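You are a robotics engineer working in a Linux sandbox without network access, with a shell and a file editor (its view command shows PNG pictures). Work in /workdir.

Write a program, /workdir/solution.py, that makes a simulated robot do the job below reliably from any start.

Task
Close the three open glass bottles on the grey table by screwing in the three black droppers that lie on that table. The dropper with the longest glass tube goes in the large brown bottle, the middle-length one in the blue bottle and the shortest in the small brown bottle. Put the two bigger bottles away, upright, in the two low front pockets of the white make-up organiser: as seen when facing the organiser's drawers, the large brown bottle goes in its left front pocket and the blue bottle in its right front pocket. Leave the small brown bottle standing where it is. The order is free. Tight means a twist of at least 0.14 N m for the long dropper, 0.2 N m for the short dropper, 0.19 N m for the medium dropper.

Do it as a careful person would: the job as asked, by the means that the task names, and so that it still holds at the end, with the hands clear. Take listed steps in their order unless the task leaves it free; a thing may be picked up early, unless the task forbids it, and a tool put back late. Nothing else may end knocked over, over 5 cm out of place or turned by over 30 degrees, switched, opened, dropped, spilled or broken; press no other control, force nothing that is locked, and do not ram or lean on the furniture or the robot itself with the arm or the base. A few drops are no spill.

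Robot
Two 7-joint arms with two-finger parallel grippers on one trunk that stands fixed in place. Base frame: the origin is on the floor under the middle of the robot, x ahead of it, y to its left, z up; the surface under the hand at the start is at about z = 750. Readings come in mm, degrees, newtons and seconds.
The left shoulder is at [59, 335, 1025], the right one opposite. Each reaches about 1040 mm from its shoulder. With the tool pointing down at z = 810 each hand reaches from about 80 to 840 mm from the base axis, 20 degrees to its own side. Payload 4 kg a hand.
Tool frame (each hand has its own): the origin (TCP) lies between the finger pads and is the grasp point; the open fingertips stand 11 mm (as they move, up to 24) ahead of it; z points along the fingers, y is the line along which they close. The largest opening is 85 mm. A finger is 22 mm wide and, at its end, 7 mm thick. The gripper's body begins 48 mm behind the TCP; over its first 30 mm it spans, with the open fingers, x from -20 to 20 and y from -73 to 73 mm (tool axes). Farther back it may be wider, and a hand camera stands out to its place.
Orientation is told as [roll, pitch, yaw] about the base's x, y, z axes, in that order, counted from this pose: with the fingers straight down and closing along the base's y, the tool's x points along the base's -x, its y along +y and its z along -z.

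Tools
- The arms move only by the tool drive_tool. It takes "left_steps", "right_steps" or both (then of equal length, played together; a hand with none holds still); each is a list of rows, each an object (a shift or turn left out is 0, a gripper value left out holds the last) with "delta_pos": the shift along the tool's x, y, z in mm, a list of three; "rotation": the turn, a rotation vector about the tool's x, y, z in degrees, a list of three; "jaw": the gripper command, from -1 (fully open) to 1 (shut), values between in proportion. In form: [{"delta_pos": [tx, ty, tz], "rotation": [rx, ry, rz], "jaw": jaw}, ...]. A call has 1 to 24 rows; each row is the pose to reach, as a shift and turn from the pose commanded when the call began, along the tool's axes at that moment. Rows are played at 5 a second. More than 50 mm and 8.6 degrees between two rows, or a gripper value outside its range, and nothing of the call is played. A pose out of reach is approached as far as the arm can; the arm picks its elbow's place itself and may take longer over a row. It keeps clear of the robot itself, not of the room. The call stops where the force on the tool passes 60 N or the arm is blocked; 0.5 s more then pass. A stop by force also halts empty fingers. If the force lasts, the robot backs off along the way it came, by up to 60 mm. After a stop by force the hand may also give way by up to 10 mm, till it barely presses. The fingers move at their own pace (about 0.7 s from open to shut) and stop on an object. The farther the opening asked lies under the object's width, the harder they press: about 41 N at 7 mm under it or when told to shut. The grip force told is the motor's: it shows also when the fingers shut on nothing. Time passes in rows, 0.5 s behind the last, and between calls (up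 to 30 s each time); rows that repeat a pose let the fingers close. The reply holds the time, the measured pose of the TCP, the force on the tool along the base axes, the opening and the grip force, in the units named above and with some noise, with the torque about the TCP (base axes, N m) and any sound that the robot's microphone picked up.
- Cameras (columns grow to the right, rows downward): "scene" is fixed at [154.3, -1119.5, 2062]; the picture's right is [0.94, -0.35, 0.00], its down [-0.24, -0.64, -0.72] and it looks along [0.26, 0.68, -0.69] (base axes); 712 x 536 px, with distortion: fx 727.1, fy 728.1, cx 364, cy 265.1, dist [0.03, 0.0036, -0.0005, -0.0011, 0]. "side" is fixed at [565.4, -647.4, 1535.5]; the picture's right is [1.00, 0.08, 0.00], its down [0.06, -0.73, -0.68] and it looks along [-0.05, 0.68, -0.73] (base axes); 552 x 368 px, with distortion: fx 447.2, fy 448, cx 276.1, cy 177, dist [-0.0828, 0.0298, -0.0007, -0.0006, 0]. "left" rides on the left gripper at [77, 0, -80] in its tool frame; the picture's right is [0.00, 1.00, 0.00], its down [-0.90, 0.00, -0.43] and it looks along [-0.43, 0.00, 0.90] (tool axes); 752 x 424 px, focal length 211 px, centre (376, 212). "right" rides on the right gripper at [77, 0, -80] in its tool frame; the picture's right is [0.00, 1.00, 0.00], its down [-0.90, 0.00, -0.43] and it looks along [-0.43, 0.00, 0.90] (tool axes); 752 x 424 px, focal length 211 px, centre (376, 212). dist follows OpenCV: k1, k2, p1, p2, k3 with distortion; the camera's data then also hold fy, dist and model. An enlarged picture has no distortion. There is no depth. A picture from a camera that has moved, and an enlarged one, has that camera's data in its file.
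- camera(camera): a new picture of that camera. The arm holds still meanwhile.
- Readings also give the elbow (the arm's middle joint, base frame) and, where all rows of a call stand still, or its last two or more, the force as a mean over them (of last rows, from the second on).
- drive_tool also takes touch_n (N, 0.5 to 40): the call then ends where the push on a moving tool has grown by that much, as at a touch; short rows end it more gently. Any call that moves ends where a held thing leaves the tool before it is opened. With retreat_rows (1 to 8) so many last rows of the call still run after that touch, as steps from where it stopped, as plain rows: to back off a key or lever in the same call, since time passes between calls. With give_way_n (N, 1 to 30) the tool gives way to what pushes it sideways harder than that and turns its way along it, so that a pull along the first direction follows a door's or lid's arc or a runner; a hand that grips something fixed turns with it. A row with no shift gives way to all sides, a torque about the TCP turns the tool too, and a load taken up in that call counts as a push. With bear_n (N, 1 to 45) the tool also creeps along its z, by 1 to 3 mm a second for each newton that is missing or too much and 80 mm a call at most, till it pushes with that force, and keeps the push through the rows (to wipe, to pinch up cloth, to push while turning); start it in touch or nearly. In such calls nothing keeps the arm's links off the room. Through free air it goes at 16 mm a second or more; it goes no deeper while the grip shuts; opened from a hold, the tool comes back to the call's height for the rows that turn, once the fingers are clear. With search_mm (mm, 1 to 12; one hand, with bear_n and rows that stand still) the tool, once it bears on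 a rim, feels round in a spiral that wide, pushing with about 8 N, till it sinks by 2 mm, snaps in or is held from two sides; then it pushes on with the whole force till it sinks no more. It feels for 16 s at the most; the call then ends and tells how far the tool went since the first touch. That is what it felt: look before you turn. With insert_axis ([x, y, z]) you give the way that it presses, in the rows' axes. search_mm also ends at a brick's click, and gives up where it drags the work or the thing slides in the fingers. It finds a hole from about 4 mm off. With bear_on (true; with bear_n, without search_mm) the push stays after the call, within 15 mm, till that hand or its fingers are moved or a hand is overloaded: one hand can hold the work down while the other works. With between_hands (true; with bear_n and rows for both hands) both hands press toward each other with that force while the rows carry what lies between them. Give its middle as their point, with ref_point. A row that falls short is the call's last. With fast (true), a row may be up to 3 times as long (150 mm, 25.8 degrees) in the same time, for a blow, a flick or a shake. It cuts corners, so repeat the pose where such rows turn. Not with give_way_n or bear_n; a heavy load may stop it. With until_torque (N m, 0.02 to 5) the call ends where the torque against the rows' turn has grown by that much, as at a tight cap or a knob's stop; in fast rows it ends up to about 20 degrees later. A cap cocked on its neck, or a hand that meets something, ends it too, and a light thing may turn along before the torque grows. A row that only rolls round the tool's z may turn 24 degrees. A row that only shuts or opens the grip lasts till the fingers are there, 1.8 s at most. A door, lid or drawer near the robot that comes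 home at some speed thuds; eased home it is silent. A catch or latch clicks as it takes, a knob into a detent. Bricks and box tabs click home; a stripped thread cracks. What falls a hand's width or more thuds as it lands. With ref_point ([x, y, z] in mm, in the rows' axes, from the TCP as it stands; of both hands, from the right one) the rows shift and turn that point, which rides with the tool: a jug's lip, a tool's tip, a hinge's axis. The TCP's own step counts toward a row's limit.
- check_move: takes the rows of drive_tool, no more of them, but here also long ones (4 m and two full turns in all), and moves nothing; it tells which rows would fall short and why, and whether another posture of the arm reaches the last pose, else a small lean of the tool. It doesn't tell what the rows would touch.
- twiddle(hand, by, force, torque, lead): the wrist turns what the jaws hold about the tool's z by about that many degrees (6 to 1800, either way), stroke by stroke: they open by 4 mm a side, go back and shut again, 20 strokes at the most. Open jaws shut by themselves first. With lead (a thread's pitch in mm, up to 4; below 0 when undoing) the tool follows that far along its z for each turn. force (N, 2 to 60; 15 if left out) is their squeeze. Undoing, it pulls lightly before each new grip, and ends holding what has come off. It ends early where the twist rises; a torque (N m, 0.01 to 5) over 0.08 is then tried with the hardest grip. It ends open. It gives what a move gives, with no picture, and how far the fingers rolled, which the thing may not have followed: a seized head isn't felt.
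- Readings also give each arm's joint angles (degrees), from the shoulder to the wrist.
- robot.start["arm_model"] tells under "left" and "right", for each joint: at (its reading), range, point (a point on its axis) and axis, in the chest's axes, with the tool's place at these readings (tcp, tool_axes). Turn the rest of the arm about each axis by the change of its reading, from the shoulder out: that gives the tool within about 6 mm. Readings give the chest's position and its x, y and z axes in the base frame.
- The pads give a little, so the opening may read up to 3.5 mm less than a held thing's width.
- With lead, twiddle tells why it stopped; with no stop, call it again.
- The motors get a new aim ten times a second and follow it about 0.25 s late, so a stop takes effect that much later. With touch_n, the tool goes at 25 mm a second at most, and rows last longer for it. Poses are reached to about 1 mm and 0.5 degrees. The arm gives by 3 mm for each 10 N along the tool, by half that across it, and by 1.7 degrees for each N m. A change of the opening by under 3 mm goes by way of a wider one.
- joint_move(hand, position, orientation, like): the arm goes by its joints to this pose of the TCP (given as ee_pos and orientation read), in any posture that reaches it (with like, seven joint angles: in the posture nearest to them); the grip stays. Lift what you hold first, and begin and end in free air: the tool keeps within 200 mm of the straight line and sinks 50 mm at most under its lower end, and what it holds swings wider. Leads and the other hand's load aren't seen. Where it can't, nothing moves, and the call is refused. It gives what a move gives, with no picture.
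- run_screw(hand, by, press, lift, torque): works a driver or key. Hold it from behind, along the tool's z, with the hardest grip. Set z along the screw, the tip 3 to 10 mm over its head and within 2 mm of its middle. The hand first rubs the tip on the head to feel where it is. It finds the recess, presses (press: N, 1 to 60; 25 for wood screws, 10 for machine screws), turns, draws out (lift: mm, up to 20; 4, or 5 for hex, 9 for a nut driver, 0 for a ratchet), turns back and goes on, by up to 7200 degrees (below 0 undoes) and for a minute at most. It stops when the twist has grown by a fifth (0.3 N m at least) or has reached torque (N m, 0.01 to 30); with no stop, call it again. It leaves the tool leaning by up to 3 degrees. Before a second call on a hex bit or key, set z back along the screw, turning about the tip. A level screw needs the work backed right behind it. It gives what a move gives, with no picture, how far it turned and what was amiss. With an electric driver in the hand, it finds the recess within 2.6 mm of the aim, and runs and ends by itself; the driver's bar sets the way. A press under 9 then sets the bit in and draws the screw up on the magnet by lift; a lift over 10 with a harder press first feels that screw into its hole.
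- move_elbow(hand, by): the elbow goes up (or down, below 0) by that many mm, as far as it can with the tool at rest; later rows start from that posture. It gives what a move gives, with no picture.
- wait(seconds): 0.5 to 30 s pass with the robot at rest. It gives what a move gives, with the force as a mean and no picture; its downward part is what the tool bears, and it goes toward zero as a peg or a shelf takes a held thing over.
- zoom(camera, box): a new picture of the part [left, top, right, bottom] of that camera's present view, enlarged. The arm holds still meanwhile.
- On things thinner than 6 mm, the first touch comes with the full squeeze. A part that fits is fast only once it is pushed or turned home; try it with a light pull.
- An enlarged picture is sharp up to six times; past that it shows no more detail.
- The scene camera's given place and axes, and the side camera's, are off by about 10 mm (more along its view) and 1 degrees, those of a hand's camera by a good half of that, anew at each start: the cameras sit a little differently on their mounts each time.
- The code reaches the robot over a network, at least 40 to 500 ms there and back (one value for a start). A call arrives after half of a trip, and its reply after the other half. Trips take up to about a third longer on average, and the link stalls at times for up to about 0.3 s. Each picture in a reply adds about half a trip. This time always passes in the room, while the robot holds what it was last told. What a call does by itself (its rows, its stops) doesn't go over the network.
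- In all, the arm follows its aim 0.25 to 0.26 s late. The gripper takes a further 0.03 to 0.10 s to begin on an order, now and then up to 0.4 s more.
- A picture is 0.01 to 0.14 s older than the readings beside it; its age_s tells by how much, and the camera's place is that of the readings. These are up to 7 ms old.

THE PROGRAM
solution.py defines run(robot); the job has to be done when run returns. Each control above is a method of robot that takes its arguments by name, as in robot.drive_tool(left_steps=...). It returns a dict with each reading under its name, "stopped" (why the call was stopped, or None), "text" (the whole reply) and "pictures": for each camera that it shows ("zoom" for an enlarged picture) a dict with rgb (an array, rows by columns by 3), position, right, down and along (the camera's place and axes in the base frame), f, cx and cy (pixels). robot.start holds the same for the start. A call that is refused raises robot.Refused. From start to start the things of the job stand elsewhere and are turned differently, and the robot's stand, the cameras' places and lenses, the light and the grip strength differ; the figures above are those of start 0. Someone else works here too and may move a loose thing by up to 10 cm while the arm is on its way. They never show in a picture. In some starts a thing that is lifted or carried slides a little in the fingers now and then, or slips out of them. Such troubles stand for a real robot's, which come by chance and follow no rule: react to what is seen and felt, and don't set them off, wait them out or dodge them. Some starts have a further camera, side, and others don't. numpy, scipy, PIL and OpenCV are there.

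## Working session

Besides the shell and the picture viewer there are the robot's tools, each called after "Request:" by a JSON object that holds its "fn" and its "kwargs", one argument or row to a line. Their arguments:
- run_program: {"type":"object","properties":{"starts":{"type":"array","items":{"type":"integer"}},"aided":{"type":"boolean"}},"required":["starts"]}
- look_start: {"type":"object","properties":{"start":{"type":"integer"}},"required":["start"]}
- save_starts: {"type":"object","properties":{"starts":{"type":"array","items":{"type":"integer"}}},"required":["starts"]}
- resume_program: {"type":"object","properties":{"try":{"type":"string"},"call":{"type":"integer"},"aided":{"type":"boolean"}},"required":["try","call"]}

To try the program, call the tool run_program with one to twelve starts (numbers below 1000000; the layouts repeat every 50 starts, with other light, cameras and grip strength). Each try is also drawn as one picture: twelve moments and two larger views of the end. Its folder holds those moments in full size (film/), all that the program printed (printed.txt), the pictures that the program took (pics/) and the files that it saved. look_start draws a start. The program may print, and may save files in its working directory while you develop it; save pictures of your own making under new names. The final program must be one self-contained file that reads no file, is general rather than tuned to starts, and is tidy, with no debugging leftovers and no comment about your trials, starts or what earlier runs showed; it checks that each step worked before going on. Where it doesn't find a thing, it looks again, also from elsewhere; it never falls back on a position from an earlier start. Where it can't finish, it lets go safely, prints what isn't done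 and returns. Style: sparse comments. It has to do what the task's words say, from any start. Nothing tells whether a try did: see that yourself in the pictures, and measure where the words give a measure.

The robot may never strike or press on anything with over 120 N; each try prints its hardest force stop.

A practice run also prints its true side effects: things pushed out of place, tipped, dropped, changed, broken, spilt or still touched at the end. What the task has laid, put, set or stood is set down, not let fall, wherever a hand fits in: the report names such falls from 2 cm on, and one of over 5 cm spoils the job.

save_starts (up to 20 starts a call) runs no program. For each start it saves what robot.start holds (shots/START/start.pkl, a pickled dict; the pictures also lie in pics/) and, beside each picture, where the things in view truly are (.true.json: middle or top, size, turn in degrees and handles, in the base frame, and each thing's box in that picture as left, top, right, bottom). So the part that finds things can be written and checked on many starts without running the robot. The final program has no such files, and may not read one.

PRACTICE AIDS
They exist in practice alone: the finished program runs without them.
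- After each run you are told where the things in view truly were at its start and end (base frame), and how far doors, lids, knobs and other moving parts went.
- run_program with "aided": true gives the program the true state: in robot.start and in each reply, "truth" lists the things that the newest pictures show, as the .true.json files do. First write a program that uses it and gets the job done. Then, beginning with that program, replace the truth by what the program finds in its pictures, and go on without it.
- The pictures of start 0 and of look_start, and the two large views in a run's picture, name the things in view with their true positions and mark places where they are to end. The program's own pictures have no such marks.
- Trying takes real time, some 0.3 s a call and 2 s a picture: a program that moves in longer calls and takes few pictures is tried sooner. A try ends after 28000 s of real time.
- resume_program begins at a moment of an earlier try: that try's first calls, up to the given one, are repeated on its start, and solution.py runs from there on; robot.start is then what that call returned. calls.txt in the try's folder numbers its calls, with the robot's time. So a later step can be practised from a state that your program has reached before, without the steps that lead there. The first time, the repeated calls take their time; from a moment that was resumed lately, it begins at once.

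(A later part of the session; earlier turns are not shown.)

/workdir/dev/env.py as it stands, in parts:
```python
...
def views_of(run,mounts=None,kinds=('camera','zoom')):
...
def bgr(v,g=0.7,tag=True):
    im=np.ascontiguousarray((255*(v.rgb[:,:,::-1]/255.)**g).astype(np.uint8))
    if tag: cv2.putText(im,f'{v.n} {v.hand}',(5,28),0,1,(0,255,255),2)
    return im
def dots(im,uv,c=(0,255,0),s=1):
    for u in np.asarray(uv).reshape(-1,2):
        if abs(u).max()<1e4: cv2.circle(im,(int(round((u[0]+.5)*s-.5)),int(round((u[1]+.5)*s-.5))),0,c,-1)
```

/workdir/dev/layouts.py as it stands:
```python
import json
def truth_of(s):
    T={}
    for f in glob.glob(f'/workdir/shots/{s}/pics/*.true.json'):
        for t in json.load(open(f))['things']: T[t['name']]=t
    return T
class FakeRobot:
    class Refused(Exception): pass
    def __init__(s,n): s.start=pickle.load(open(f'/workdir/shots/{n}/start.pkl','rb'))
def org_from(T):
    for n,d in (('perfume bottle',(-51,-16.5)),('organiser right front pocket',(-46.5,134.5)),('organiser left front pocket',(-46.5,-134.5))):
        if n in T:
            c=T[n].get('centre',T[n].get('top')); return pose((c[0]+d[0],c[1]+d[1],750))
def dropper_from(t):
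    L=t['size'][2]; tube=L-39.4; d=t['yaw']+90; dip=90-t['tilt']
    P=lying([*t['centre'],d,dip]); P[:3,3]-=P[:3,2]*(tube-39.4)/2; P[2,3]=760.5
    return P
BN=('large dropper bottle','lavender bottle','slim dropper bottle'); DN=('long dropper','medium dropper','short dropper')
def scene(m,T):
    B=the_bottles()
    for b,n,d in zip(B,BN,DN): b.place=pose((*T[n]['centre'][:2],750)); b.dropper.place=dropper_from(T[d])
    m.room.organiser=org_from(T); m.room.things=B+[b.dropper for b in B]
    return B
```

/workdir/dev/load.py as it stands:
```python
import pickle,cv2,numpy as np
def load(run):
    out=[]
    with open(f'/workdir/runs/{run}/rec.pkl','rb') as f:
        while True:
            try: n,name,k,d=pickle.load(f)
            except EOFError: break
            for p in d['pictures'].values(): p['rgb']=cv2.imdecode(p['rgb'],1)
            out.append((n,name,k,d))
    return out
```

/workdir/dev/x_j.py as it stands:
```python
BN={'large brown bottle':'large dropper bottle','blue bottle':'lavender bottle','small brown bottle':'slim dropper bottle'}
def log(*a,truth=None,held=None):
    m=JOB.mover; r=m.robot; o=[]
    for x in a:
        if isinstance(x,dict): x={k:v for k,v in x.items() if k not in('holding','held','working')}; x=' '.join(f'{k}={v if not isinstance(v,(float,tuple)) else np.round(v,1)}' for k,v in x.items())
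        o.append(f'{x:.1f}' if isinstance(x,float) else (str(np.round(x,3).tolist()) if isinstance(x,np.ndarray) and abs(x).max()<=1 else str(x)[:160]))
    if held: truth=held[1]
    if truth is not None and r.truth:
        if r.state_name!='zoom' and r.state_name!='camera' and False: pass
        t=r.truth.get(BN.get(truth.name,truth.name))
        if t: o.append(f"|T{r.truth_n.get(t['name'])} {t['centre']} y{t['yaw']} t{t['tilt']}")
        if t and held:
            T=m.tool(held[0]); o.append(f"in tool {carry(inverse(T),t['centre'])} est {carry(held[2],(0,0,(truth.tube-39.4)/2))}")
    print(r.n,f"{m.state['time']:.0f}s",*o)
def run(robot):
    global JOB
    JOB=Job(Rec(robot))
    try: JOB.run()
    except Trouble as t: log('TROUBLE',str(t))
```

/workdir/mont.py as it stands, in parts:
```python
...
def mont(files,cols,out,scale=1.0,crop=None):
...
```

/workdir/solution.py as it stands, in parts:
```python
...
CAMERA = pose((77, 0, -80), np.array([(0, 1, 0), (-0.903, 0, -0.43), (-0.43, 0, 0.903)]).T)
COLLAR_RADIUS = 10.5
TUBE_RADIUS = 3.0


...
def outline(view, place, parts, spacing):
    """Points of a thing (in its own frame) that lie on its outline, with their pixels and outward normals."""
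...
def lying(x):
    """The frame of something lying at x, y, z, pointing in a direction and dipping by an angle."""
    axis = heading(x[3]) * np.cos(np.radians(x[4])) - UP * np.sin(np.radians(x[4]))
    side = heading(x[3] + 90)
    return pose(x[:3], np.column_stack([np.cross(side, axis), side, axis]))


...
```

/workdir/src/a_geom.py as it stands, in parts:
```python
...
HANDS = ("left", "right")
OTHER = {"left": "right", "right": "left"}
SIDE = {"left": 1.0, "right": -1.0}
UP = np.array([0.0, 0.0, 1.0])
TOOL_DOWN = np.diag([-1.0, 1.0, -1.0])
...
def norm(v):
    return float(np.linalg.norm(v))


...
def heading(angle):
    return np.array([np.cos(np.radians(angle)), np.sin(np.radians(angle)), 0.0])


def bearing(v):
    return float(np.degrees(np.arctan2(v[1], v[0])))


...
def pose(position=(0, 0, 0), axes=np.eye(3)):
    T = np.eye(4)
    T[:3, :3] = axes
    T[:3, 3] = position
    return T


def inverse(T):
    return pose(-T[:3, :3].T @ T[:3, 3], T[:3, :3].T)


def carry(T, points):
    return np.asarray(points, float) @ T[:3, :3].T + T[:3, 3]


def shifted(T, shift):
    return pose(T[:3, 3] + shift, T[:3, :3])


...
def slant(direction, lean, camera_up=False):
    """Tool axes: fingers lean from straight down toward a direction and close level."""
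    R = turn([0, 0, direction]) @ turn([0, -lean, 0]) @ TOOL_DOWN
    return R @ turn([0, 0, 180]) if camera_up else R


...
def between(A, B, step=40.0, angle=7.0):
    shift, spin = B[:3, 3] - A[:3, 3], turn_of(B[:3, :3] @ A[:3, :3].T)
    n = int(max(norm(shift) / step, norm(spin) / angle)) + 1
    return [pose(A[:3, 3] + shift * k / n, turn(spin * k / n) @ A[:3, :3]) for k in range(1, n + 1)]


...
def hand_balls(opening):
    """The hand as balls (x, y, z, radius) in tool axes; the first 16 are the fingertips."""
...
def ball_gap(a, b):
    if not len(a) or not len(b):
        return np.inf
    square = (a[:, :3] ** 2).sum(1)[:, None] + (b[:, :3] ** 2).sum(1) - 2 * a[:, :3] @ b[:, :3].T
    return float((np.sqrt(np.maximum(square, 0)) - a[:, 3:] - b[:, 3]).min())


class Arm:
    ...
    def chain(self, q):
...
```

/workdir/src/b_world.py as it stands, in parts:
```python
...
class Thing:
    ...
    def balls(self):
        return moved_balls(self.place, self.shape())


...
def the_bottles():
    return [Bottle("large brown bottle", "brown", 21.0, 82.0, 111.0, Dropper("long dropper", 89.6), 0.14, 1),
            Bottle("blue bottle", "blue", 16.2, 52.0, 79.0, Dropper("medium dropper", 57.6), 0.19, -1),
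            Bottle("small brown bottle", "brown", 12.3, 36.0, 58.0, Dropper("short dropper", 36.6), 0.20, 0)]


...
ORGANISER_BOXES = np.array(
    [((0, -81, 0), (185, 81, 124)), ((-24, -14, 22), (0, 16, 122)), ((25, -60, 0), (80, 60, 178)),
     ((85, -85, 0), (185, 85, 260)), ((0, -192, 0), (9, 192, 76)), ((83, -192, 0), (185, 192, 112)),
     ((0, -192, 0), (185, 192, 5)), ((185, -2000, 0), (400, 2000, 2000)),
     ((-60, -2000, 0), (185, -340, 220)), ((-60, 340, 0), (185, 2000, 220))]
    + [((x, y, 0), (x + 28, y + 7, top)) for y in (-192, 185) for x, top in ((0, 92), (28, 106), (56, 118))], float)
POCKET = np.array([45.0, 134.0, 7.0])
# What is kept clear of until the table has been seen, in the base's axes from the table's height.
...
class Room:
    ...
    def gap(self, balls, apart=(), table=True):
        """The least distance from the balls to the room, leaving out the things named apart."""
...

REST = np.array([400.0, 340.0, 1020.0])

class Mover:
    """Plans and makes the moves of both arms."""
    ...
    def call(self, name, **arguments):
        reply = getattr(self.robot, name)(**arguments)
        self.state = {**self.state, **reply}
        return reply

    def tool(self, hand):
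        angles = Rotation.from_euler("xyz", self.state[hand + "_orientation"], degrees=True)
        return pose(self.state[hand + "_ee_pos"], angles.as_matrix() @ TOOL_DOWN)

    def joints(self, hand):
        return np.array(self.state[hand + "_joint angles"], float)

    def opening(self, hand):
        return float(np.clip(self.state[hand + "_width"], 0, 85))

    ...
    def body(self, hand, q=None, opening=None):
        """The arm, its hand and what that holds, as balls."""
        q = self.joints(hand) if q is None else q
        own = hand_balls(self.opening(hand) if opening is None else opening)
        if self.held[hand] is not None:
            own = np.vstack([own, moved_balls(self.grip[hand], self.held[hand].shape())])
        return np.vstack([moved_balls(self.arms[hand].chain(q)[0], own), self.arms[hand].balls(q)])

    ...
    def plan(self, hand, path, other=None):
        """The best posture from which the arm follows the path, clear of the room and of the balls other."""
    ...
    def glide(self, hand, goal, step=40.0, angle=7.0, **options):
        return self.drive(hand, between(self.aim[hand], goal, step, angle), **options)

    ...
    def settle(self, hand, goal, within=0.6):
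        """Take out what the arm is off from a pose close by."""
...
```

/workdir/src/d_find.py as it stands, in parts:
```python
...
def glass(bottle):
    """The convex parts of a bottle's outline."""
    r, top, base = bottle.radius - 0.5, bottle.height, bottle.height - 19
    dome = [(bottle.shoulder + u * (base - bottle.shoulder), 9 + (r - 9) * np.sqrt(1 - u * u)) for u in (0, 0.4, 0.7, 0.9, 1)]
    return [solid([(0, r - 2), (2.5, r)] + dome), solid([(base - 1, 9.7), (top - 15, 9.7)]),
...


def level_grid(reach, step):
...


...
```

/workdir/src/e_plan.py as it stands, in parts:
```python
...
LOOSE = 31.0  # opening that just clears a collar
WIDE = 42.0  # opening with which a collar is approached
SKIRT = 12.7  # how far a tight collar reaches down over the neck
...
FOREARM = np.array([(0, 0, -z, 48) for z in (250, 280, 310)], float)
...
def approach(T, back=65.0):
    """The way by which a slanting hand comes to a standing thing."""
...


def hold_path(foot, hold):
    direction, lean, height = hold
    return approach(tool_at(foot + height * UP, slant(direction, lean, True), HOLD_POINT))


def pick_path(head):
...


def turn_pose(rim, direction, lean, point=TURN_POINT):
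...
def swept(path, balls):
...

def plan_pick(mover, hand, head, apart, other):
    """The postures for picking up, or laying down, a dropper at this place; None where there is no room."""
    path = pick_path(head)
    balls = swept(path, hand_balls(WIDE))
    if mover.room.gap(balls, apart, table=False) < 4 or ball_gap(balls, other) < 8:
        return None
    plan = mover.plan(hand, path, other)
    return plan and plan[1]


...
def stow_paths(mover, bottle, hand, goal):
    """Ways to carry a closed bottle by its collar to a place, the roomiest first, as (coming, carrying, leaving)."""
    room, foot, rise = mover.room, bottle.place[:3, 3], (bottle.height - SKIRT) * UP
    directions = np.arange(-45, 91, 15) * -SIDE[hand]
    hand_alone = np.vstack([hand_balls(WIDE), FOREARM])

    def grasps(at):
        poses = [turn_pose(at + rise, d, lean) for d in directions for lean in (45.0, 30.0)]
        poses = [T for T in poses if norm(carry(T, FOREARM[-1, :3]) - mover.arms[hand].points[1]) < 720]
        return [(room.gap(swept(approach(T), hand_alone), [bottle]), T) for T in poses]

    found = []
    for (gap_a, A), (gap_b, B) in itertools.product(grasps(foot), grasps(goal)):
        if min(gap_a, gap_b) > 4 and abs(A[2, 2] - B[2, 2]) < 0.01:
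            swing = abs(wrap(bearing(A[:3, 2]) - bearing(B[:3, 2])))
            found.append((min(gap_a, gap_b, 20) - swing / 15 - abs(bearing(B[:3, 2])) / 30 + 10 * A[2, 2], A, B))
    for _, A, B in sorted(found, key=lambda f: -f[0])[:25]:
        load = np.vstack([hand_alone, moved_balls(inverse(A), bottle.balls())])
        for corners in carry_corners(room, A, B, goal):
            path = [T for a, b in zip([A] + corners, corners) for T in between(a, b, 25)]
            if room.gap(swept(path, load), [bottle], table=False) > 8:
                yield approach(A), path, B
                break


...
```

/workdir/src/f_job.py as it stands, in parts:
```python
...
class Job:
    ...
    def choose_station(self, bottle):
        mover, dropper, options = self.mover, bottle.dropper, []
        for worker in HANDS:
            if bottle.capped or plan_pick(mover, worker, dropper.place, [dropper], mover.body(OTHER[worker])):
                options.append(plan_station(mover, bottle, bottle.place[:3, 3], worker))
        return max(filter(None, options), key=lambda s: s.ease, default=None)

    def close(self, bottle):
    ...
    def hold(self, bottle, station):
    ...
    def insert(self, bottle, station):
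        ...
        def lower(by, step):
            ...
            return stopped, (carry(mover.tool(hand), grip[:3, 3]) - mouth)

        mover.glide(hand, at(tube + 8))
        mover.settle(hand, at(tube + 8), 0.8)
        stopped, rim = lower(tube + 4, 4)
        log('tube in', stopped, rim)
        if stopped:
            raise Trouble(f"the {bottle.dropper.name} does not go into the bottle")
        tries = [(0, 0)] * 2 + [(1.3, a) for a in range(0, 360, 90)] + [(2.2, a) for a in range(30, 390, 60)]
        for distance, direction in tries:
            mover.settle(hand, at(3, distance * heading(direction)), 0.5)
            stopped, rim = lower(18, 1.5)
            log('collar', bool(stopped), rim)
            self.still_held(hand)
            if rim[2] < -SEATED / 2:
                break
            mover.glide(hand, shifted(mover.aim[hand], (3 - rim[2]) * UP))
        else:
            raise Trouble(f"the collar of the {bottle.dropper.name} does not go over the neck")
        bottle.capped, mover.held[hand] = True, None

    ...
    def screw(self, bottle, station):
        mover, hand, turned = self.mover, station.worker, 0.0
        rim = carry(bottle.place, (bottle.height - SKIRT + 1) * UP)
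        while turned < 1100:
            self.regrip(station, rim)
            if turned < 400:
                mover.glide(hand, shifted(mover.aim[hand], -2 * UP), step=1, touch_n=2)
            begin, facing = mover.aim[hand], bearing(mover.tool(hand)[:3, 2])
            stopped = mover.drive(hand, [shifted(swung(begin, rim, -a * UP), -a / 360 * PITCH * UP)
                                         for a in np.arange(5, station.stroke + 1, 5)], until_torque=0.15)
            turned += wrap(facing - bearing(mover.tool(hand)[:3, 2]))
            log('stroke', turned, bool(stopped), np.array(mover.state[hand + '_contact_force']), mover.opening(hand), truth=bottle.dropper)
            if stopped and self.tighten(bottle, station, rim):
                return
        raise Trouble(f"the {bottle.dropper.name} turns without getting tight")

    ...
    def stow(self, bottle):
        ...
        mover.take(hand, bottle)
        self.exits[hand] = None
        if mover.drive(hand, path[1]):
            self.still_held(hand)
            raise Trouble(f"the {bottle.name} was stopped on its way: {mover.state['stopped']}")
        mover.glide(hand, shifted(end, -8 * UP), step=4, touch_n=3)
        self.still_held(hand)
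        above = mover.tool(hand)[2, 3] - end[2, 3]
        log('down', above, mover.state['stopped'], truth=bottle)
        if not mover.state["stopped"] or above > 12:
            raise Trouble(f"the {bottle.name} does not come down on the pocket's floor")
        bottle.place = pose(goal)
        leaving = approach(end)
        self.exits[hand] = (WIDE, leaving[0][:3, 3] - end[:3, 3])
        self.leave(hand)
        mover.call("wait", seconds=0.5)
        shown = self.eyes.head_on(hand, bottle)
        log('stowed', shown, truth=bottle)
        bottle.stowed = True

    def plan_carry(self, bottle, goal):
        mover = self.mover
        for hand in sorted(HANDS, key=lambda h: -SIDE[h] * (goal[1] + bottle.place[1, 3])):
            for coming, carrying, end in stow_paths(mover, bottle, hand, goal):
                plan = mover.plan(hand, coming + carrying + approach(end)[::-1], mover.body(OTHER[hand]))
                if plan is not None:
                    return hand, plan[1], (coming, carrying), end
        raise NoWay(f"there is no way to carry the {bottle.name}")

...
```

Request:
{"fn": "run_program", "kwargs": {
  "starts": [0,1],
  "aided": true
}}

```text
start 0: the program ran to its end; ended at 640 s after 397 calls; force stops 0; side effects: none; picture: runs/019_start0/film.png
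truly, at the start (base frame, mm): large dropper bottle middle [701.0, 87.0, 805.0], turned -22.0 degrees; lavender bottle middle [655.0, -124.0, 789.0], turned -72.0 degrees; slim dropper bottle middle [686.0, -44.0, 779.0], turned 50.0 degrees; organiser right front pocket top [809.0, -202.0, 757.0], turned -90.0 degrees; long dropper middle [496.0, 160.0, 758.0], turned -90.0 degrees; short dropper middle [534.0, 15.0, 761.0], turned 165.0 degrees; medium dropper middle [479.0, -180.0, 760.0], turned -90.0 degrees; perfume cap middle [813.0, -51.0, 909.0], turned -82.0 degrees; perfume bottle middle [813.0, -51.0, 861.0], turned -82.0 degrees; organiser lid middle [843.0, -67.0, 870.0], turned to -0.0 degrees (shut 0.0, open 67.0)
truly, at the end (base frame, mm): large dropper bottle middle [810.0, 66.0, 812.0], turned -22.0 degrees; lavender bottle middle [655.0, -124.0, 789.0], turned -73.0 degrees; slim dropper bottle middle [686.0, -44.0, 779.0], turned 50.0 degrees; organiser left front pocket top [809.0, 67.0, 757.0], turned -90.0 degrees; organiser right front pocket top [809.0, -202.0, 757.0], turned -90.0 degrees; medium dropper middle [655.0, -124.0, 807.0], turned -15.0 degrees; short dropper middle [534.0, 15.0, 761.0], turned 165.0 degrees
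truly, parts that move: organiser lid turns from 0 (shut) to 67 (open) degrees: -0 at the start, -0 to -0 on the way, -0 at the end; organiser top drawer slides from 0 (shut) to 140 (open) mm: 0 at the start, 0 to 0 on the way, 0 at the end; swivel mirror turns from 0 (shut) to 180 (open) degrees: 124.1 at the start, 124.1 to 124.1 on the way, 124.1 at the end; organiser bottom drawer slides from 0 (shut) to 140 (open) mm: 0 at the start, 0 to 0 on the way, 0 at the end; oil pump slides from 0 (shut) to 15 (open) mm: -0 at the start, -0 to -0 on the way, -0 at the end
False [ 2.9 -1.7 -0.2] 20.9 |T204 [700.0, 87.0, 825.0] y-69.0 t0
209 326s stroke 300.3 False [ 1.8 -0.6  0.5] 21.0 |T209 [700.0, 87.0, 824.0] y-129.0 t0
215 336s stroke 360.5 False [ 2.3 -0.9  3. ] 21.6 |T215 [700.0, 87.0, 823.0] y171.0 t0
220 346s stroke 420.6 False [2.3 1.6 0.4] 20.9 |T220 [700.0, 87.0, 823.0] y111.0 t0
224 353s stroke 444.5 True [0.0, 0.6, 0.3] 21.0 |T224 [700.0, 88.0, 823.0] y87.0 t0
234 364s twist 23.7 |T234 [700.0, 88.0, 823.0] y85.0 t0
250 398s stow left [699.6  88.8 750.7] 0.8 |T250 [700.0, 88.0, 805.0] y-22.0 t0
257 414s down 0.1 stopped in row 24 (left hand): the force on the tool changed by as much as was asked; the commanded pose now lies on the row's line, as far along as the tool go |T257 [810.0, 66.0, 813.0] y-22.0 t0
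261 417s stowed 0.7 |T261 [810.0, 66.0, 812.0] y-22.0 t0
263 424s station worker=left holder=right hold=[60. 78. 40.] lean=45.0 first=-20.0 stroke=60.0 second=-70.0 ease=34.5
269 440s bottle [ 654.1 -124.8  750.7] |T269 [655.0, -124.0, 789.0] y-72.0 t0
278 449s held [ 654.6 -124.3  750.7] -0.6 31.2 |T278 [655.0, -124.0, 790.0] y-72.0 t0
283 457s dropper [ 469.  -180.1  761.6    0.     0.3] |T283 [479.0, -180.0, 760.0] y-90.0 t90
304 486s grip [-5.2 -0.  25.7] [-0.705, -0.007, 0.709] 2.375956 -3.1 was [-4.5  0.  26.4] [-0.707, -0.007, 0.708] |T304 [655.0, -125.0, 892.0] y69.0 t0 in tool [-11.6   0.4  34.1] est [-11.6  -0.1  32.2]
306 492s tube in None [-0.6  0.5  3.5]
312 498s collar True [-0.4 -1.3  0.2]
317 505s collar True [-0.9  0.4 -8.3]
323 514s stroke 60.0 False [ 1.9  0.9 -0.5] 21.4 |T323 [655.0, -124.0, 810.0] y9.0 t0
328 524s stroke 119.8 False [1.7 0.7 2.9] 20.9 |T328 [655.0, -124.0, 809.0] y-51.0 t0
333 534s stroke 179.6 False [ 1.6 -1.5  1.3] 21.2 |T333 [654.0, -124.0, 809.0] y-111.0 t0
338 544s stroke 239.2 False [0.8 1.9 0.8] 21.2 |T338 [655.0, -125.0, 808.0] y-171.0 t0
344 556s stroke 299.2 False [0.8 1.8 2.6] 21.1 |T344 [655.0, -125.0, 808.0] y128.0 t0
349 566s stroke 359.0 False [0.6, 0.4, 0.8] 21.1 |T349 [655.0, -125.0, 807.0] y69.0 t0
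355 576s stroke 418.7 False [2.4 1.9 1.5] 21.2 |T355 [654.0, -125.0, 807.0] y9.0 t0
360 583s stroke 437.9 True [-0.1  1.8  0.1] 21.3 |T360 [655.0, -124.0, 807.0] y-10.0 t0
371 596s twist 25.1 |T371 [655.0, -125.0, 807.0] y-12.0 t0
377 602s twist 25.8 |T377 [655.0, -125.0, 807.0] y-13.0 t0
383 609s twist 27.9 |T383 [655.0, -125.0, 807.0] y-15.0 t0
389 615s twist 29.7 |T389 [655.0, -124.0, 807.0] y-16.0 t0
397 640s TROUBLE there is no way to carry the blue bottle

start 1: the program ran to its end; ended at 382 s after 209 calls; force stops 0; side effects: none; picture: runs/019_start1/film.png
truly, at the start (base frame, mm): large dropper bottle middle [729.0, 129.0, 805.0], turned 31.0 degrees; lavender bottle middle [669.0, -105.0, 789.0], turned 111.0 degrees; slim dropper bottle middle [726.0, 61.0, 779.0], turned -20.0 degrees; long dropper middle [546.0, 110.0, 758.0], turned -90.0 degrees; medium dropper middle [530.0, -230.0, 760.0], turned -90.0 degrees; short dropper middle [584.0, -35.0, 761.0], turned 165.0 degrees; perfume cap middle [864.0, 36.0, 909.0], turned -82.0 degrees; perfume bottle middle [864.0, 36.0, 861.0], turned -82.0 degrees
truly, at the end (base frame, mm): large dropper bottle middle [860.0, 155.0, 812.0], turned 30.0 degrees; lavender bottle middle [669.0, -105.0, 789.0], turned 111.0 degrees; slim dropper bottle middle [726.0, 61.0, 779.0], turned -20.0 degrees; organiser right front pocket top [859.0, -114.0, 757.0], turned -90.0 degrees; medium dropper middle [530.0, -230.0, 760.0], turned -90.0 degrees; short dropper middle [584.0, -35.0, 761.0], turned 165.0 degrees
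truly, parts that move: organiser lid turns from 0 (shut) to 67 (open) degrees: -0 at the start, -0 to -0 on the way, -0 at the end; organiser top drawer slides from 0 (shut) to 140 (open) mm: 0 at the start, 0 to 0 on the way, 0 at the end; organiser bottom drawer slides from 0 (shut) to 140 (open) mm: 0 at the start, 0 to 0 on the way, 0 at the end; swivel mirror turns from 0 (shut) to 180 (open) degrees: 124.1 at the start, 124.1 to 124.1 on the way, 124.1 at the end
tubes [np.float64(36.0), np.float64(57.0), np.float64(87.5)] {'left': array([ -3.4,  -4.8, -14.1,   0.5,   0.2,  -0.1]), 'right': array([ 5.1,  1.6,  0.8,  0.9, -0.3, -0. ])} 750.4666679081007
88 150s survey left=[ -3.4  -4.8 -14.1   0.5   0.2  -0.1] right=[ 5.1  1.6  0.8  0.9 -0.3 -0. ] 750.5 [814.1  21.9 750.5]
90 167s station worker=right holder=left hold=[-60.  78.  70.] lean=45.0 first=80.0 stroke=60.0 second=30.0 ease=37.8
96 183s bottle [729.  130.6 750.5] |T96 [729.0, 129.0, 805.0] y31.0 t0
105 192s held [728.8 130.2 750.5] -0.5 41.9 |T105 [729.0, 129.0, 806.0] y31.0 t0
110 201s dropper [521.1 110.4 760.9  -0.    5. ] |T110 [546.0, 110.0, 758.0] y-90.0 t85
126 229s grip [-2.8  0.1 26.7] [-0.644, -0.005, 0.765] 2.3333516 -6.3 was [-3.4  0.  26.2] [-0.643, 0.001, 0.766] |T126 [729.0, 131.0, 941.0] y170.0 t0 in tool [-19.   -0.4  45.1] est [-19.   -0.   45.9]
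128 236s tube in None [-0.1  0.3  3.4]
129 240s collar True [  0.3  -0.  -10.3]
134 247s stroke 59.5 False [1.9 0.4 0.3] 21.1 |T134 [729.0, 129.0, 826.0] y110.0 t0
139 256s stroke 119.6 False [0.8 0.4 3.6] 21.4 |T139 [728.0, 129.0, 825.0] y50.0 t0
144 265s stroke 180.0 False [1.5 0.5 0.4] 21.0 |T144 [728.0, 129.0, 825.0] y-10.0 t0
150 275s stroke 240.0 False [-1.  -0.5  1.4] 21.3 |T150 [729.0, 130.0, 824.0] y-70.0 t0
155 285s stroke 300.1 False [ 1.2 -0.5 -0.5] 21.3 |T155 [728.0, 129.0, 824.0] y-130.0 t0
160 294s stroke 360.0 False [-0.7, -0.2, 0.6] 21.0 |T160 [729.0, 130.0, 823.0] y170.0 t0
165 304s stroke 420.2 False [0.0, 0.2, -0.4] 21.5 |T165 [729.0, 130.0, 823.0] y110.0 t0
169 310s stroke 443.3 True [-0.1, 0.7, -0.5] 21.4 |T169 [728.0, 129.0, 823.0] y85.0 t0
178 320s twist 24.5 |T178 [728.0, 129.0, 823.0] y84.0 t0
193 354s stow left [727.6 130.2 750.5] 0.7 |T193 [728.0, 129.0, 805.0] y31.0 t0
203 371s down -0.1 stopped in row 24 (left hand): the force on the tool changed by as much as was asked; the commanded pose now lies on the row's line, as far along as the tool go |T203 [860.0, 155.0, 813.0] y30.0 t0
207 375s stowed 0.7 |T207 [860.0, 155.0, 812.0] y30.0 t0
209 382s TROUBLE there is no room to close the blue bottle
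```

View /workdir/runs/019_start0/film.png

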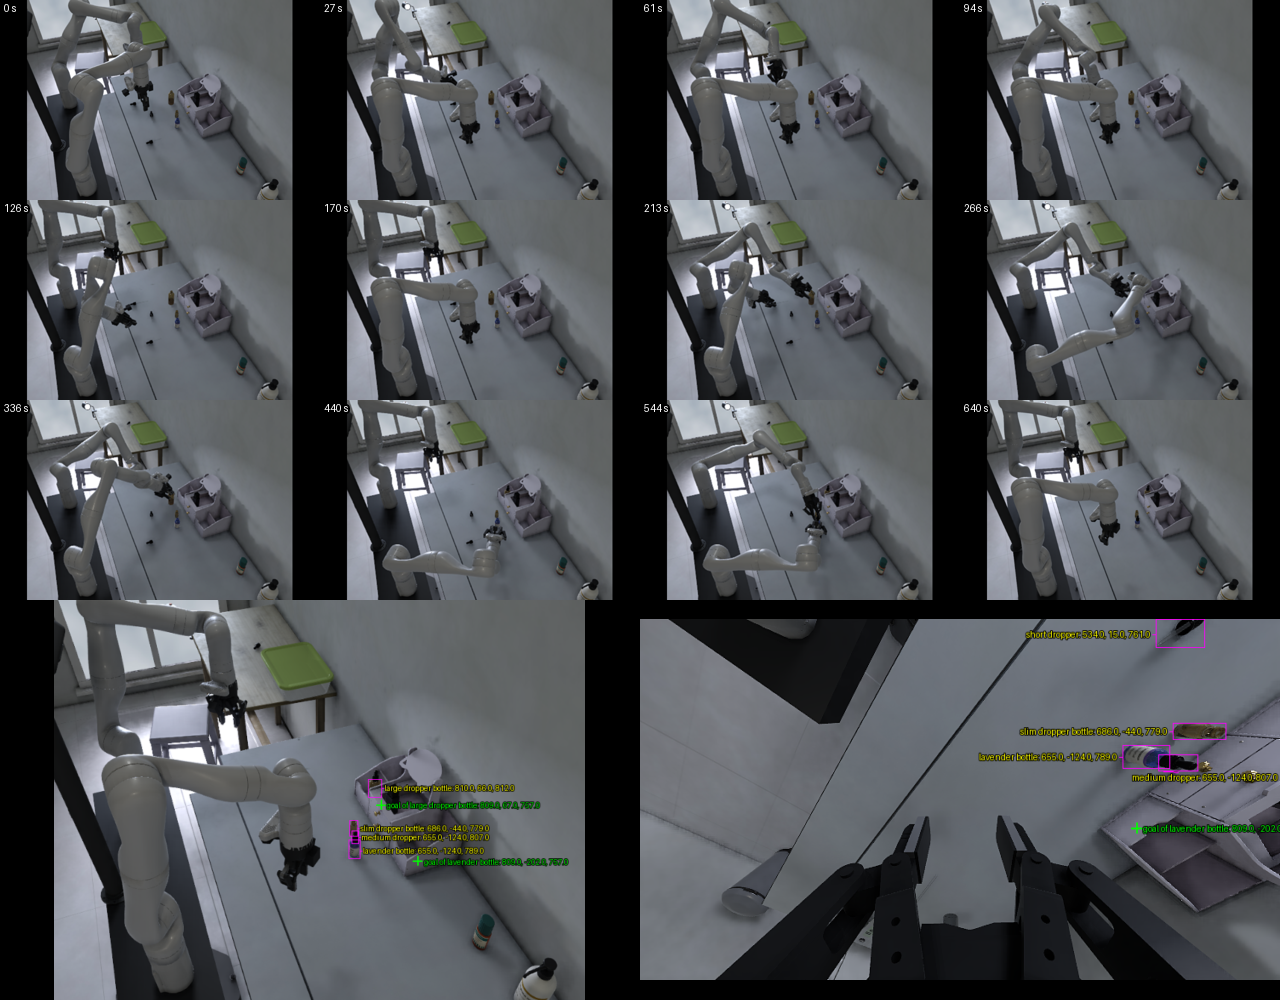

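```bash
cd /workdir; head -c 1500 runs/019_start0/printed.txt; cat > dev/t18.py <<'E'
exec(open('/workdir/dev/env.py').read()); exec(open('/workdir/dev/layouts.py').read())
T=truth_of(0); m=Mover(FakeRobot(0)); B=scene(m,T); b=B[1]; b.capped=True; b.dropper.place=None
goal=carry(m.room.organiser,POCKET*(1,-1,1)); H=np.vstack([hand_balls(WIDE),FOREARM])
for at in (b.place[:3,3],goal):
  for lean in (45,30,15):
    print(lean,[round(m.room.gap(swept(approach(turn_pose(at+(b.height-SKIRT)*UP,d,lean)),H),[b])) for d in range(-45,91,15)])
    print(lean,[round(m.room.gap(swept([turn_pose(at+(b.height-SKIRT)*UP,d,lean)],H),[b])) for d in range(-45,91,15)])
T=truth_of(1); m=Mover(FakeRobot(1)); B=scene(m,T); b=B[1]
st=load('019_start1')[-1][3]; m.state={**m.state,**st}
for w in HANDS:
    for dip in (-2,0,2):
        P=lying([521,-230,761,0,dip]); path=pick_path(P); balls=swept(path,hand_balls(WIDE)); o=m.body(OTHER[w])
        print(w,m.room.gap(balls,[b.dropper],table=False),ball_gap(balls,o),m.plan(w,path,o) is not None,m.plan(w,path) is not None,m.tool(OTHER[w])[:3,3])
E
python3 dev/t18.py
```

```text
tubes [np.float64(56.5), np.float64(36.5), np.float64(88.0)] {'left': array([ 2. ,  1.9, -2.1,  0.4, -0. , -0.1]), 'right': array([-4.3,  7.4, -1.4,  0.3,  0.7,  0.6])} 750.7104290408564
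100 151s survey left=[ 2.   1.9 -2.1  0.4 -0.  -0.1] right=[-4.3  7.4 -1.4  0.3  0.7  0.6] 750.7 [763.8 -66.4 750.7]
102 168s station worker=right holder=left hold=[-60.  78.  70.] lean=45.0 first=80.0 stroke=60.0 second=30.0 ease=36.1
110 186s bottle [700.6  88.7 750.7] |T110 [701.0, 87.0, 805.0] y-22.0 t0
118 194s held [700.4  88.7 750.7] -0.2 41.6 |T118 [702.0, 87.0, 805.0] y-22.0 t0
123 203s dropper [470.1 159.4 761.    0.2   5. ] |T123 [496.0, 160.0, 758.0] y-90.0 t85
145 237s grip [-3.7  0.  26.9] [-0.652, 0.007, 0.758] 2.590936 -0.8 was [-3.8  0.  26.8] [-0.647, -0.0, 0.762] |T145 [700.0, 89.0, 941.0] y170.0 t1 in tool [-20.6   0.3  46.6] est [-20.1   0.2  45.9]
149 245s tube in None [ 1.  -1.   4.5]
155 251s collar True [-0.408, 0.696, 0.24]
162 258s collar True [-0.308, 0.096, 0.34]
166 262s collar True [ 1.4 -0.2  0.5]
170 266s collar True [-0.3  1.   0.7]
174 270s collar True [-1.5  0.1  0.7]
177 275s collar True [ 0.4 -1.9 -8.4]
183 283s stroke 60.1 False [ 2.2 -0.3 -0.5] 21.5 |T183 [700.0, 87.0, 826.0] y111.0 t0
190 294s stroke 119.7 False [0.6 0.7 1.5] 21.3 |T190 [700.0, 87.0, 825.0] y51.0 t0
195 303s stroke 179.7 False [-0.2, 0.3, 0.4] 21.0 |T195 [701.0, 87.0, 825.0] y-9.0 t0
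204 316s stroke 240.0 False [ 2.9 -1.7 -0.2] 20.9 |T204 [700.0, 87.0, 825.0] y-69.0 t0
209 326s stroke 45 [43, 46, 47, 51, 55, 60, 66, 68, 63, 39]
45 [43, 46, 47, 51, 55, 60, 66, 68, 63, 50]
30 [44, 46, 47, 49, 52, 56, 62, 66, 56, 48]
30 [48, 46, 47, 49, 52, 56, 62, 66, 56, 48]
15 [43, 47, 47, 47, 48, 52, 58, 57, 52, 47]
15 [43, 47, 47, 47, 48, 52, 58, 57, 52, 47]
45 [-11, -11, -11, -4, -1, -6, -7, -11, -11, -15]
45 [-11, -11, -11, -4, -1, -6, -7, -11, -9, -11]
30 [-11, -11, -11, -1, 3, -4, -9, -6, -6, -6]
30 [-11, -11, -7, -1, 3, 1, -9, -5, -3, -4]
15 [-11, -10, -5, -1, 1, -3, -8, -6, -6, -6]
15 [-4, -3, -3, -1, 1, -1, -8, -6, 2, 2]
left 136.65690729011698 54.0299422286117 False True [ 400.  -339.9 1019.8]
left 136.65690729011698 54.0299422286117 False True [ 400.  -339.9 1019.8]
left 136.65690729011698 54.0299422286117 False True [ 400.  -339.9 1019.8]
right 136.65690729011698 460.7016531302148 False False [ 399.3  340.3 1020.2]
right 136.65690729011698 460.7016531302148 False False [ 399.3  340.3 1020.2]
right 136.65690729011698 460.7016531302148 False False [ 399.3  340.3 1020.2]
```

```bash
cd /workdir; cat > dev/t19.py <<'E'
exec(open('/workdir/dev/env.py').read())
ims=[]
for run,M,items in (('019_start0',{'left':np.array([2.,1.9,-2.1,.4,0,-.1]),'right':np.array([-4.3,7.4,-1.4,.3,.7,.6])},((118,0,(700.4,88.7,750.7)),(278,1,(654.6,-124.3,750.7)))),):
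    V,_,_=views_of(run,M)
    for n,b,p in items:
        v=[v for v in V if v.n==n][0]; im=bgr(v); im=cv2.resize(im,None,fx=2,fy=2)
        dots(im,outline(v,pose(p),glass(the_bottles()[b]),3)[1],s=2); ims.append(im[:,350:1150])
mont(ims,2,'v/a.png',1)
s=pickle.load(open('shots/0/start.pkl','rb'))['pictures']['scene']
for px in ((85,392),(8,250)):
    d=np.array(s['along'])+(px[0]-s['cx'])/s['f']*np.array(s['right'])+(px[1]-s['cy'])/s['f']*np.array(s['down'])
    for z in (600,750,1200): print(px,z,np.array(s['position'])+d*(z-s['position'][2])/d[2])
E
python3 dev/t19.py
```

```text
(85, 392) 600 [-104.84  138.63  600.  ]
(85, 392) 750 [-78.25   9.55 750.  ]
(85, 392) 1200 [   1.51 -377.7  1200.  ]
(8, 250) 600 [-270.8   757.46  600.  ]
(8, 250) 750 [-227.19  564.89  750.  ]
(8, 250) 1200 [ -96.34  -12.84 1200.  ]
```

View /workdir/v/a.png

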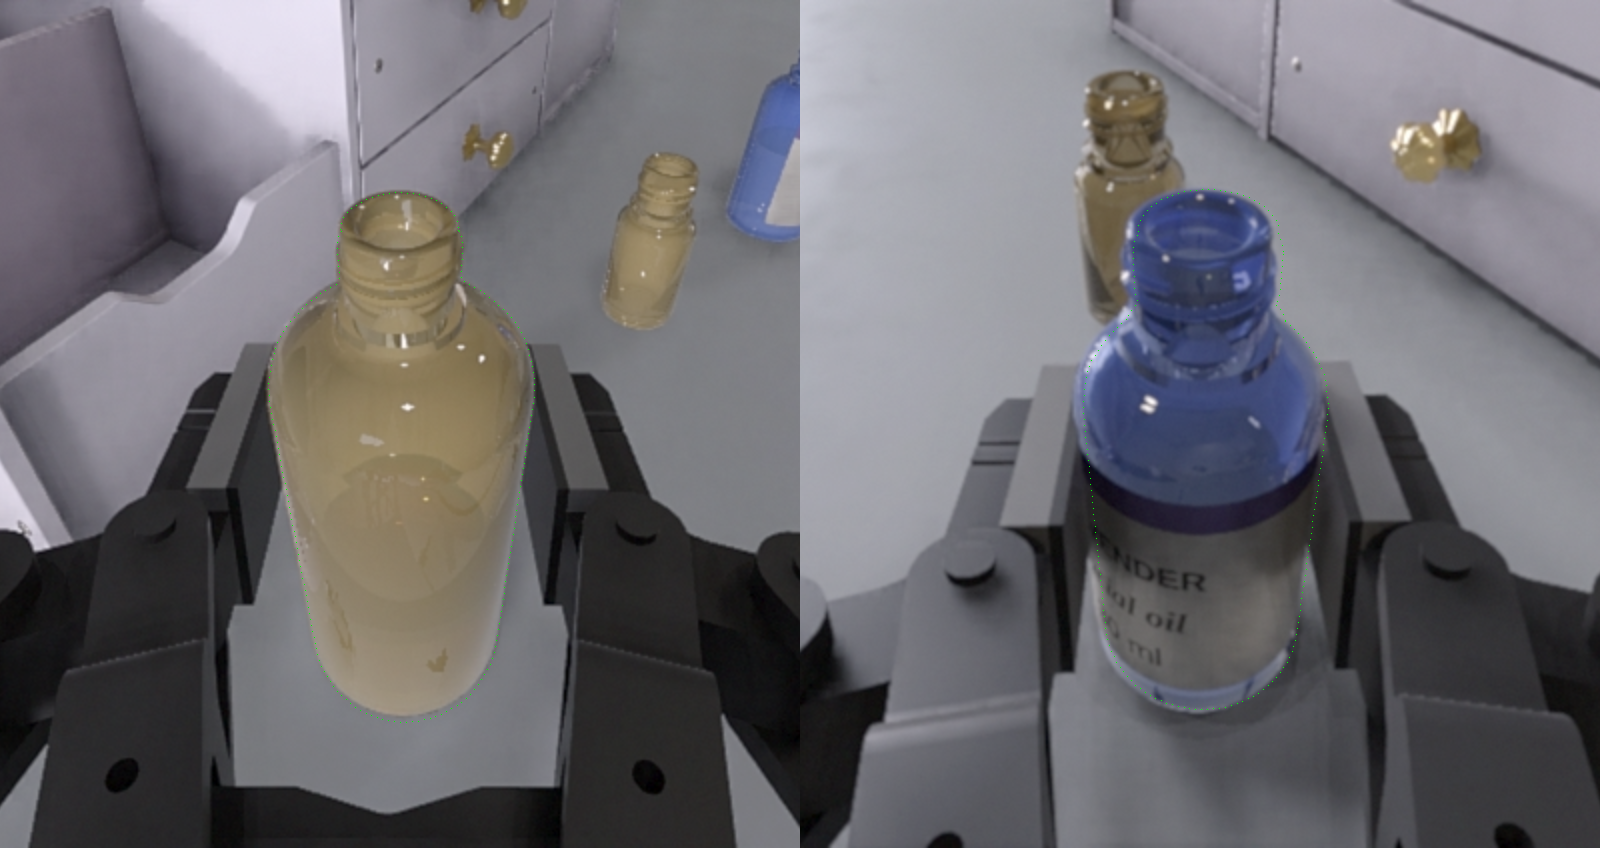

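```bash
cd /workdir; python3 - <<'E'
def sub(p,*pairs):
    s=open(p).read()
    for a,b in pairs:
        assert a in s,(p,a)
        s=s.replace(a,b)
    open(p,'w').write(s)
sub('src/c_vision.py',("COLLAR_RADIUS = 10.5\nTUBE_RADIUS = 3.0\n","COLLAR_RADIUS = 11.0\n"))
sub('src/b_world.py',("REST = np.array([400.0, 340.0, 1020.0])","REST = np.array([340.0, 440.0, 1030.0])"),("POCKET = np.array([45.0, 134.0, 7.0])","POCKET = np.array([45.0, 137.0, 7.0])"))
sub('src/e_plan.py',('''def hold_path(foot, hold):''','''def retreat(T):
    """The shift that draws a hand straight back."""
    return -70 * T[:3, 2]


def hold_path(foot, hold):'''),
('''    hand_alone = np.vstack([hand_balls(WIDE), FOREARM])

    def grasps(at):
        poses = [turn_pose(at + rise, d, lean) for d in directions for lean in (45.0, 30.0)]
        poses = [T for T in poses if norm(carry(T, FOREARM[-1, :3]) - mover.arms[hand].points[1]) < 720]
        return [(room.gap(swept(approach(T), hand_alone), [bottle]), T) for T in poses]

    found = []
    for (gap_a, A), (gap_b, B) in itertools.product(grasps(foot), grasps(goal)):
''','''
    def grasps(at, opening, way):
        poses = [turn_pose(at + rise, d, lean) for d in directions for lean in (45.0, 30.0)]
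        poses = [T for T in poses if norm(carry(T, FOREARM[-1, :3]) - mover.arms[hand].points[1]) < 720]
        return [(room.gap(swept(way(T), np.vstack([hand_balls(opening), FOREARM])), [bottle]), T) for T in poses]

    found = []
    ends = grasps(goal, LOOSE, lambda T: between(shifted(T, retreat(T)), T, 15))
    for (gap_a, A), (gap_b, B) in itertools.product(grasps(foot, WIDE, approach), ends):
'''),
("load = np.vstack([hand_alone, moved_balls","load = np.vstack([hand_balls(2 * COLLAR_RADIUS), FOREARM, moved_balls"),
("def plan_pick(mover, hand, head, apart, other):","def plan_pick(mover, hand, head, apart, other=None):"),
("or ball_gap(balls, other) < 8:","or (other is not None and ball_gap(balls, other) < 8):"))
sub('src/f_job.py',("plan_pick(mover, worker, dropper.place, [dropper], mover.body(OTHER[worker])):","plan_pick(mover, worker, dropper.place, [dropper]):"),
('''        leaving = approach(end)
        self.exits[hand] = (WIDE, leaving[0][:3, 3] - end[:3, 3])
''','''        self.exits[hand] = (LOOSE, retreat(end))
'''),("coming + carrying + approach(end)[::-1]","coming + carrying + [end, shifted(end, retreat(end))]"),
('''        tries = [(0, 0)] * 2 + [(1.3, a) for a in range(0, 360, 90)] + [(2.2, a) for a in range(30, 390, 60)]
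        for distance, direction in tries:
            mover.settle(hand, at(3, distance * heading(direction)), 0.5)
''','''        # Each landing on the lip makes it less likely that the neck is there; the holder sees depth less well.
        places = level_grid(5, 0.25)
        deep = places @ heading(station.hold[0])
        likely = np.exp(-deep ** 2 / 4.5 - ((places ** 2).sum(1) - deep ** 2) / 1.6)
        for _ in range(16):
            best = ndimage.gaussian_filter(likely.reshape(41, 41), 3).argmax()
            mover.settle(hand, at(3, places[best]), 0.5)
'''),
('''            mover.glide(hand, shifted(mover.aim[hand], (3 - rim[2]) * UP))
''','''            likely *= 1 - 0.9 * np.exp(-(np.linalg.norm((places - rim)[:, :2], axis=1) / 1.3) ** 4)
            mover.glide(hand, shifted(mover.aim[hand], (3 - rim[2]) * UP))
'''),
("log('down', above, mover.state['stopped'], truth=bottle)","log('down', above, bool(mover.state['stopped']), truth=bottle)"),
('''            log('stroke', turned, bool(stopped), np.array(mover.state[hand + '_contact_force']), mover.opening(hand), truth=bottle.dropper)
''','''            if stopped: log('stroke', turned, np.array(mover.state[hand + '_contact_force']), mover.opening(hand), truth=bottle.dropper)
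'''))
sub('dev/x_j.py',("    except Trouble as t: log('TROUBLE',str(t))","""    except Trouble as t:
        log('TROUBLE',str(t))
        for c in ('left','right','scene'): JOB.mover.call('camera',camera=c)
    finally:
        sys.stdout=OUT; F.close(); L=open('log.txt').read().splitlines(); print('\\n'.join(l[:150] for l in L if 'TROUBLE' in l or 'not done' in l.lower()))"""),
("    global JOB\n","    global JOB\n    import sys; OUT=sys.stdout; F=sys.stdout=open('log.txt','w')\n"))
E
cat > dev/t18.py <<'E'
exec(open('/workdir/dev/env.py').read()); exec(open('/workdir/dev/layouts.py').read())
def rested(m):
    for h in HANDS:
        T=pose(REST*(1,SIDE[h],1),slant(SIDE[h]*50,0)); q=m.plan(h,[T])[1][0]
        m.state={**m.state,h+'_joint angles':q,h+'_ee_pos':T[:3,3],h+'_width':10,h+'_orientation':Rotation.from_matrix(T[:3,:3]@TOOL_DOWN).as_euler('xyz',degrees=True)}
for s in range(int(sys.argv[1]),30,2):
    T=truth_of(s)
    if org_from(T) is None or any(n not in T for n in BN+DN): continue
    J=Job(FakeRobot(s)); m=J.mover; B=scene(m,T); rested(m); o=f'{s:2d}'; t=time.time()
    for b in B: o+=' '+''.join(h[0] if plan_pick(m,h,b.dropper.place,[b.dropper],m.body(OTHER[h])) else '-' for h in HANDS)
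    for b in B[:2]:
        b.capped=True; b.dropper.place=None; goal=carry(m.room.organiser,POCKET*(1,b.pocket,1))
        try:
            h,q,(c,p),end=J.plan_carry(b,goal); o+=f' | {h} {bearing(c[-1][:3,2]):.0f} {bearing(end[:3,2]):.0f} {end[2,2]:.2f} {p[len(p)//3][2,3]-c[-1][2,3]:.0f}'
        except NoWay: o+=' | -'
        b.place=pose(goal)
    print(o,round(time.time()-t,1),flush=True)
print(m.arms['left'].chain(m.joints('left'))[1])
E
export OMP_NUM_THREADS=1; python3 dev/t18.py 0 > /tmp/a & python3 dev/t18.py 1 > /tmp/b; wait; sort -n /tmp/a /tmp/b
```

```text
 0 -r l- l- | left -15 -15 -0.71 52 | - 0.4
 [  51.25  346.6  1234.72]
 [  51.47  346.35 1234.54]
 [  54.74  330.91 1024.9 ]
 [  54.97  331.03 1024.7 ]
 [  56.12  355.1  1445.  ]
 [  56.28  354.46 1444.81]
 [ 244.95  409.56 1375.19]
 [ 245.02  409.29 1375.03]
 [ 339.89  439.99 1172.08]]
 [ 339.95  440.13 1339.48]
 [ 339.97  439.98 1171.98]]
 [ 339.97  440.08 1339.48]
[[  59.97  329.89  896.5 ]
[[  60.27  329.99  896.3 ]
 1 lr l- l- | left -15 -15 -0.71 32 | - 0.4
 2 lr lr l- | right 0 0 -0.71 32 | - 0.4
 3 lr l- l- | left -15 -15 -0.71 32 | - 0.4
 5 -r l- l- | left -15 -15 -0.71 30 | - 0.4
 6 -r lr l- | left -15 -15 -0.71 32 | - 0.4
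 8 -r l- l- | left -15 -15 -0.71 32 | - 0.5
10 -r lr l- | left -15 -15 -0.71 32 | - 0.5
11 lr lr -- | left -15 -15 -0.71 32 | - 0.4
12 lr l- l- | left -15 -15 -0.71 32 | - 0.4
13 -r l- l- | left -15 -15 -0.71 32 | - 0.4
14 lr lr l- | left -15 -15 -0.71 32 | - 0.4
15 -r lr l- | left -15 -15 -0.71 32 | - 0.4
16 lr l- l- | left -15 -15 -0.71 32 | - 0.5
17 lr l- l- | right -15 -15 -0.71 32 | - 0.4
19 lr l- l- | left -15 -15 -0.71 32 | - 0.4
20 lr l- l- | left -15 -15 -0.71 32 | - 0.4
21 lr l- l- | right -15 -15 -0.71 32 | - 0.4
22 lr lr l- | left -15 -15 -0.71 32 | - 0.4
23 -r l- l- | left -15 -15 -0.71 32 | - 0.4
24 lr lr l- | left -15 -15 -0.71 32 | - 0.4
25 lr l- l- | left -15 -15 -0.71 32 | - 0.4
27 lr l- l- | right -15 -15 -0.71 32 | - 0.4
28 -r lr l- | left -15 -15 -0.71 32 | - 0.5
29 lr l- -- | left -15 -15 -0.71 32 | - 0.4
```

```bash
cd /workdir; cat > dev/t20.py <<'E'
exec(open('/workdir/dev/env.py').read()); exec(open('/workdir/dev/layouts.py').read())
T=truth_of(0); m=Mover(FakeRobot(0)); B=scene(m,T); b=B[1]; b.capped=True; b.dropper.place=None
goal=carry(m.room.organiser,POCKET*(1,-1,1)); H=np.vstack([hand_balls(LOOSE),FOREARM])
for lean in (45,30):
  for d in (-15,0,15):
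    G=turn_pose(goal+(b.height-SKIRT)*UP,d,lean); balls=swept(between(shifted(G,retreat(G)),G,15),H)
    p = carry(inverse(m.room.organiser), balls[:, :3])[:, None]; boxes=ORGANISER_BOXES
    out = np.maximum(np.maximum(boxes[:, 0] - p, p - boxes[:, 1]), 0); g=np.sqrt((out ** 2).sum(2)) - balls[:, 3:]
    i,j=np.unravel_index(g.argmin(),g.shape); print(lean,d,g.min().round(1),H[i%len(H)],p[i,0],boxes[j].ravel())
E
python3 dev/t20.py
```

```text
45 -15 -10.1 [ -8.   -44.01 -41.2   11.  ] [  9.46 -81.92 120.47] [  0. -81.   0. 185.  81. 124.]
45 0 1.5 [ -8.   -44.01 -41.2   11.  ] [ -3.58 -92.99 120.47] [  0. -81.   0. 185.  81. 124.]
45 15 -0.2 [ -8.    37.5  -26.09  11.  ] [  18.11 -183.03  109.78] [  28. -192.    0.   56. -185.  106.]
30 -15 -2.3 [ -8.   -44.01 -41.2   11.  ] [ 22.86 -85.5  131.43] [  0. -81.   0. 185.  81. 124.]
30 0 3.1 [ -8.   -44.01 -41.2   11.  ] [ 10.28 -92.99 131.43] [  0. -81.   0. 185.  81. 124.]
30 15 2.2 [ -8.    37.5  -26.09  11.  ] [  28.47 -180.25  118.34] [  28. -192.    0.   56. -185.  106.]
```

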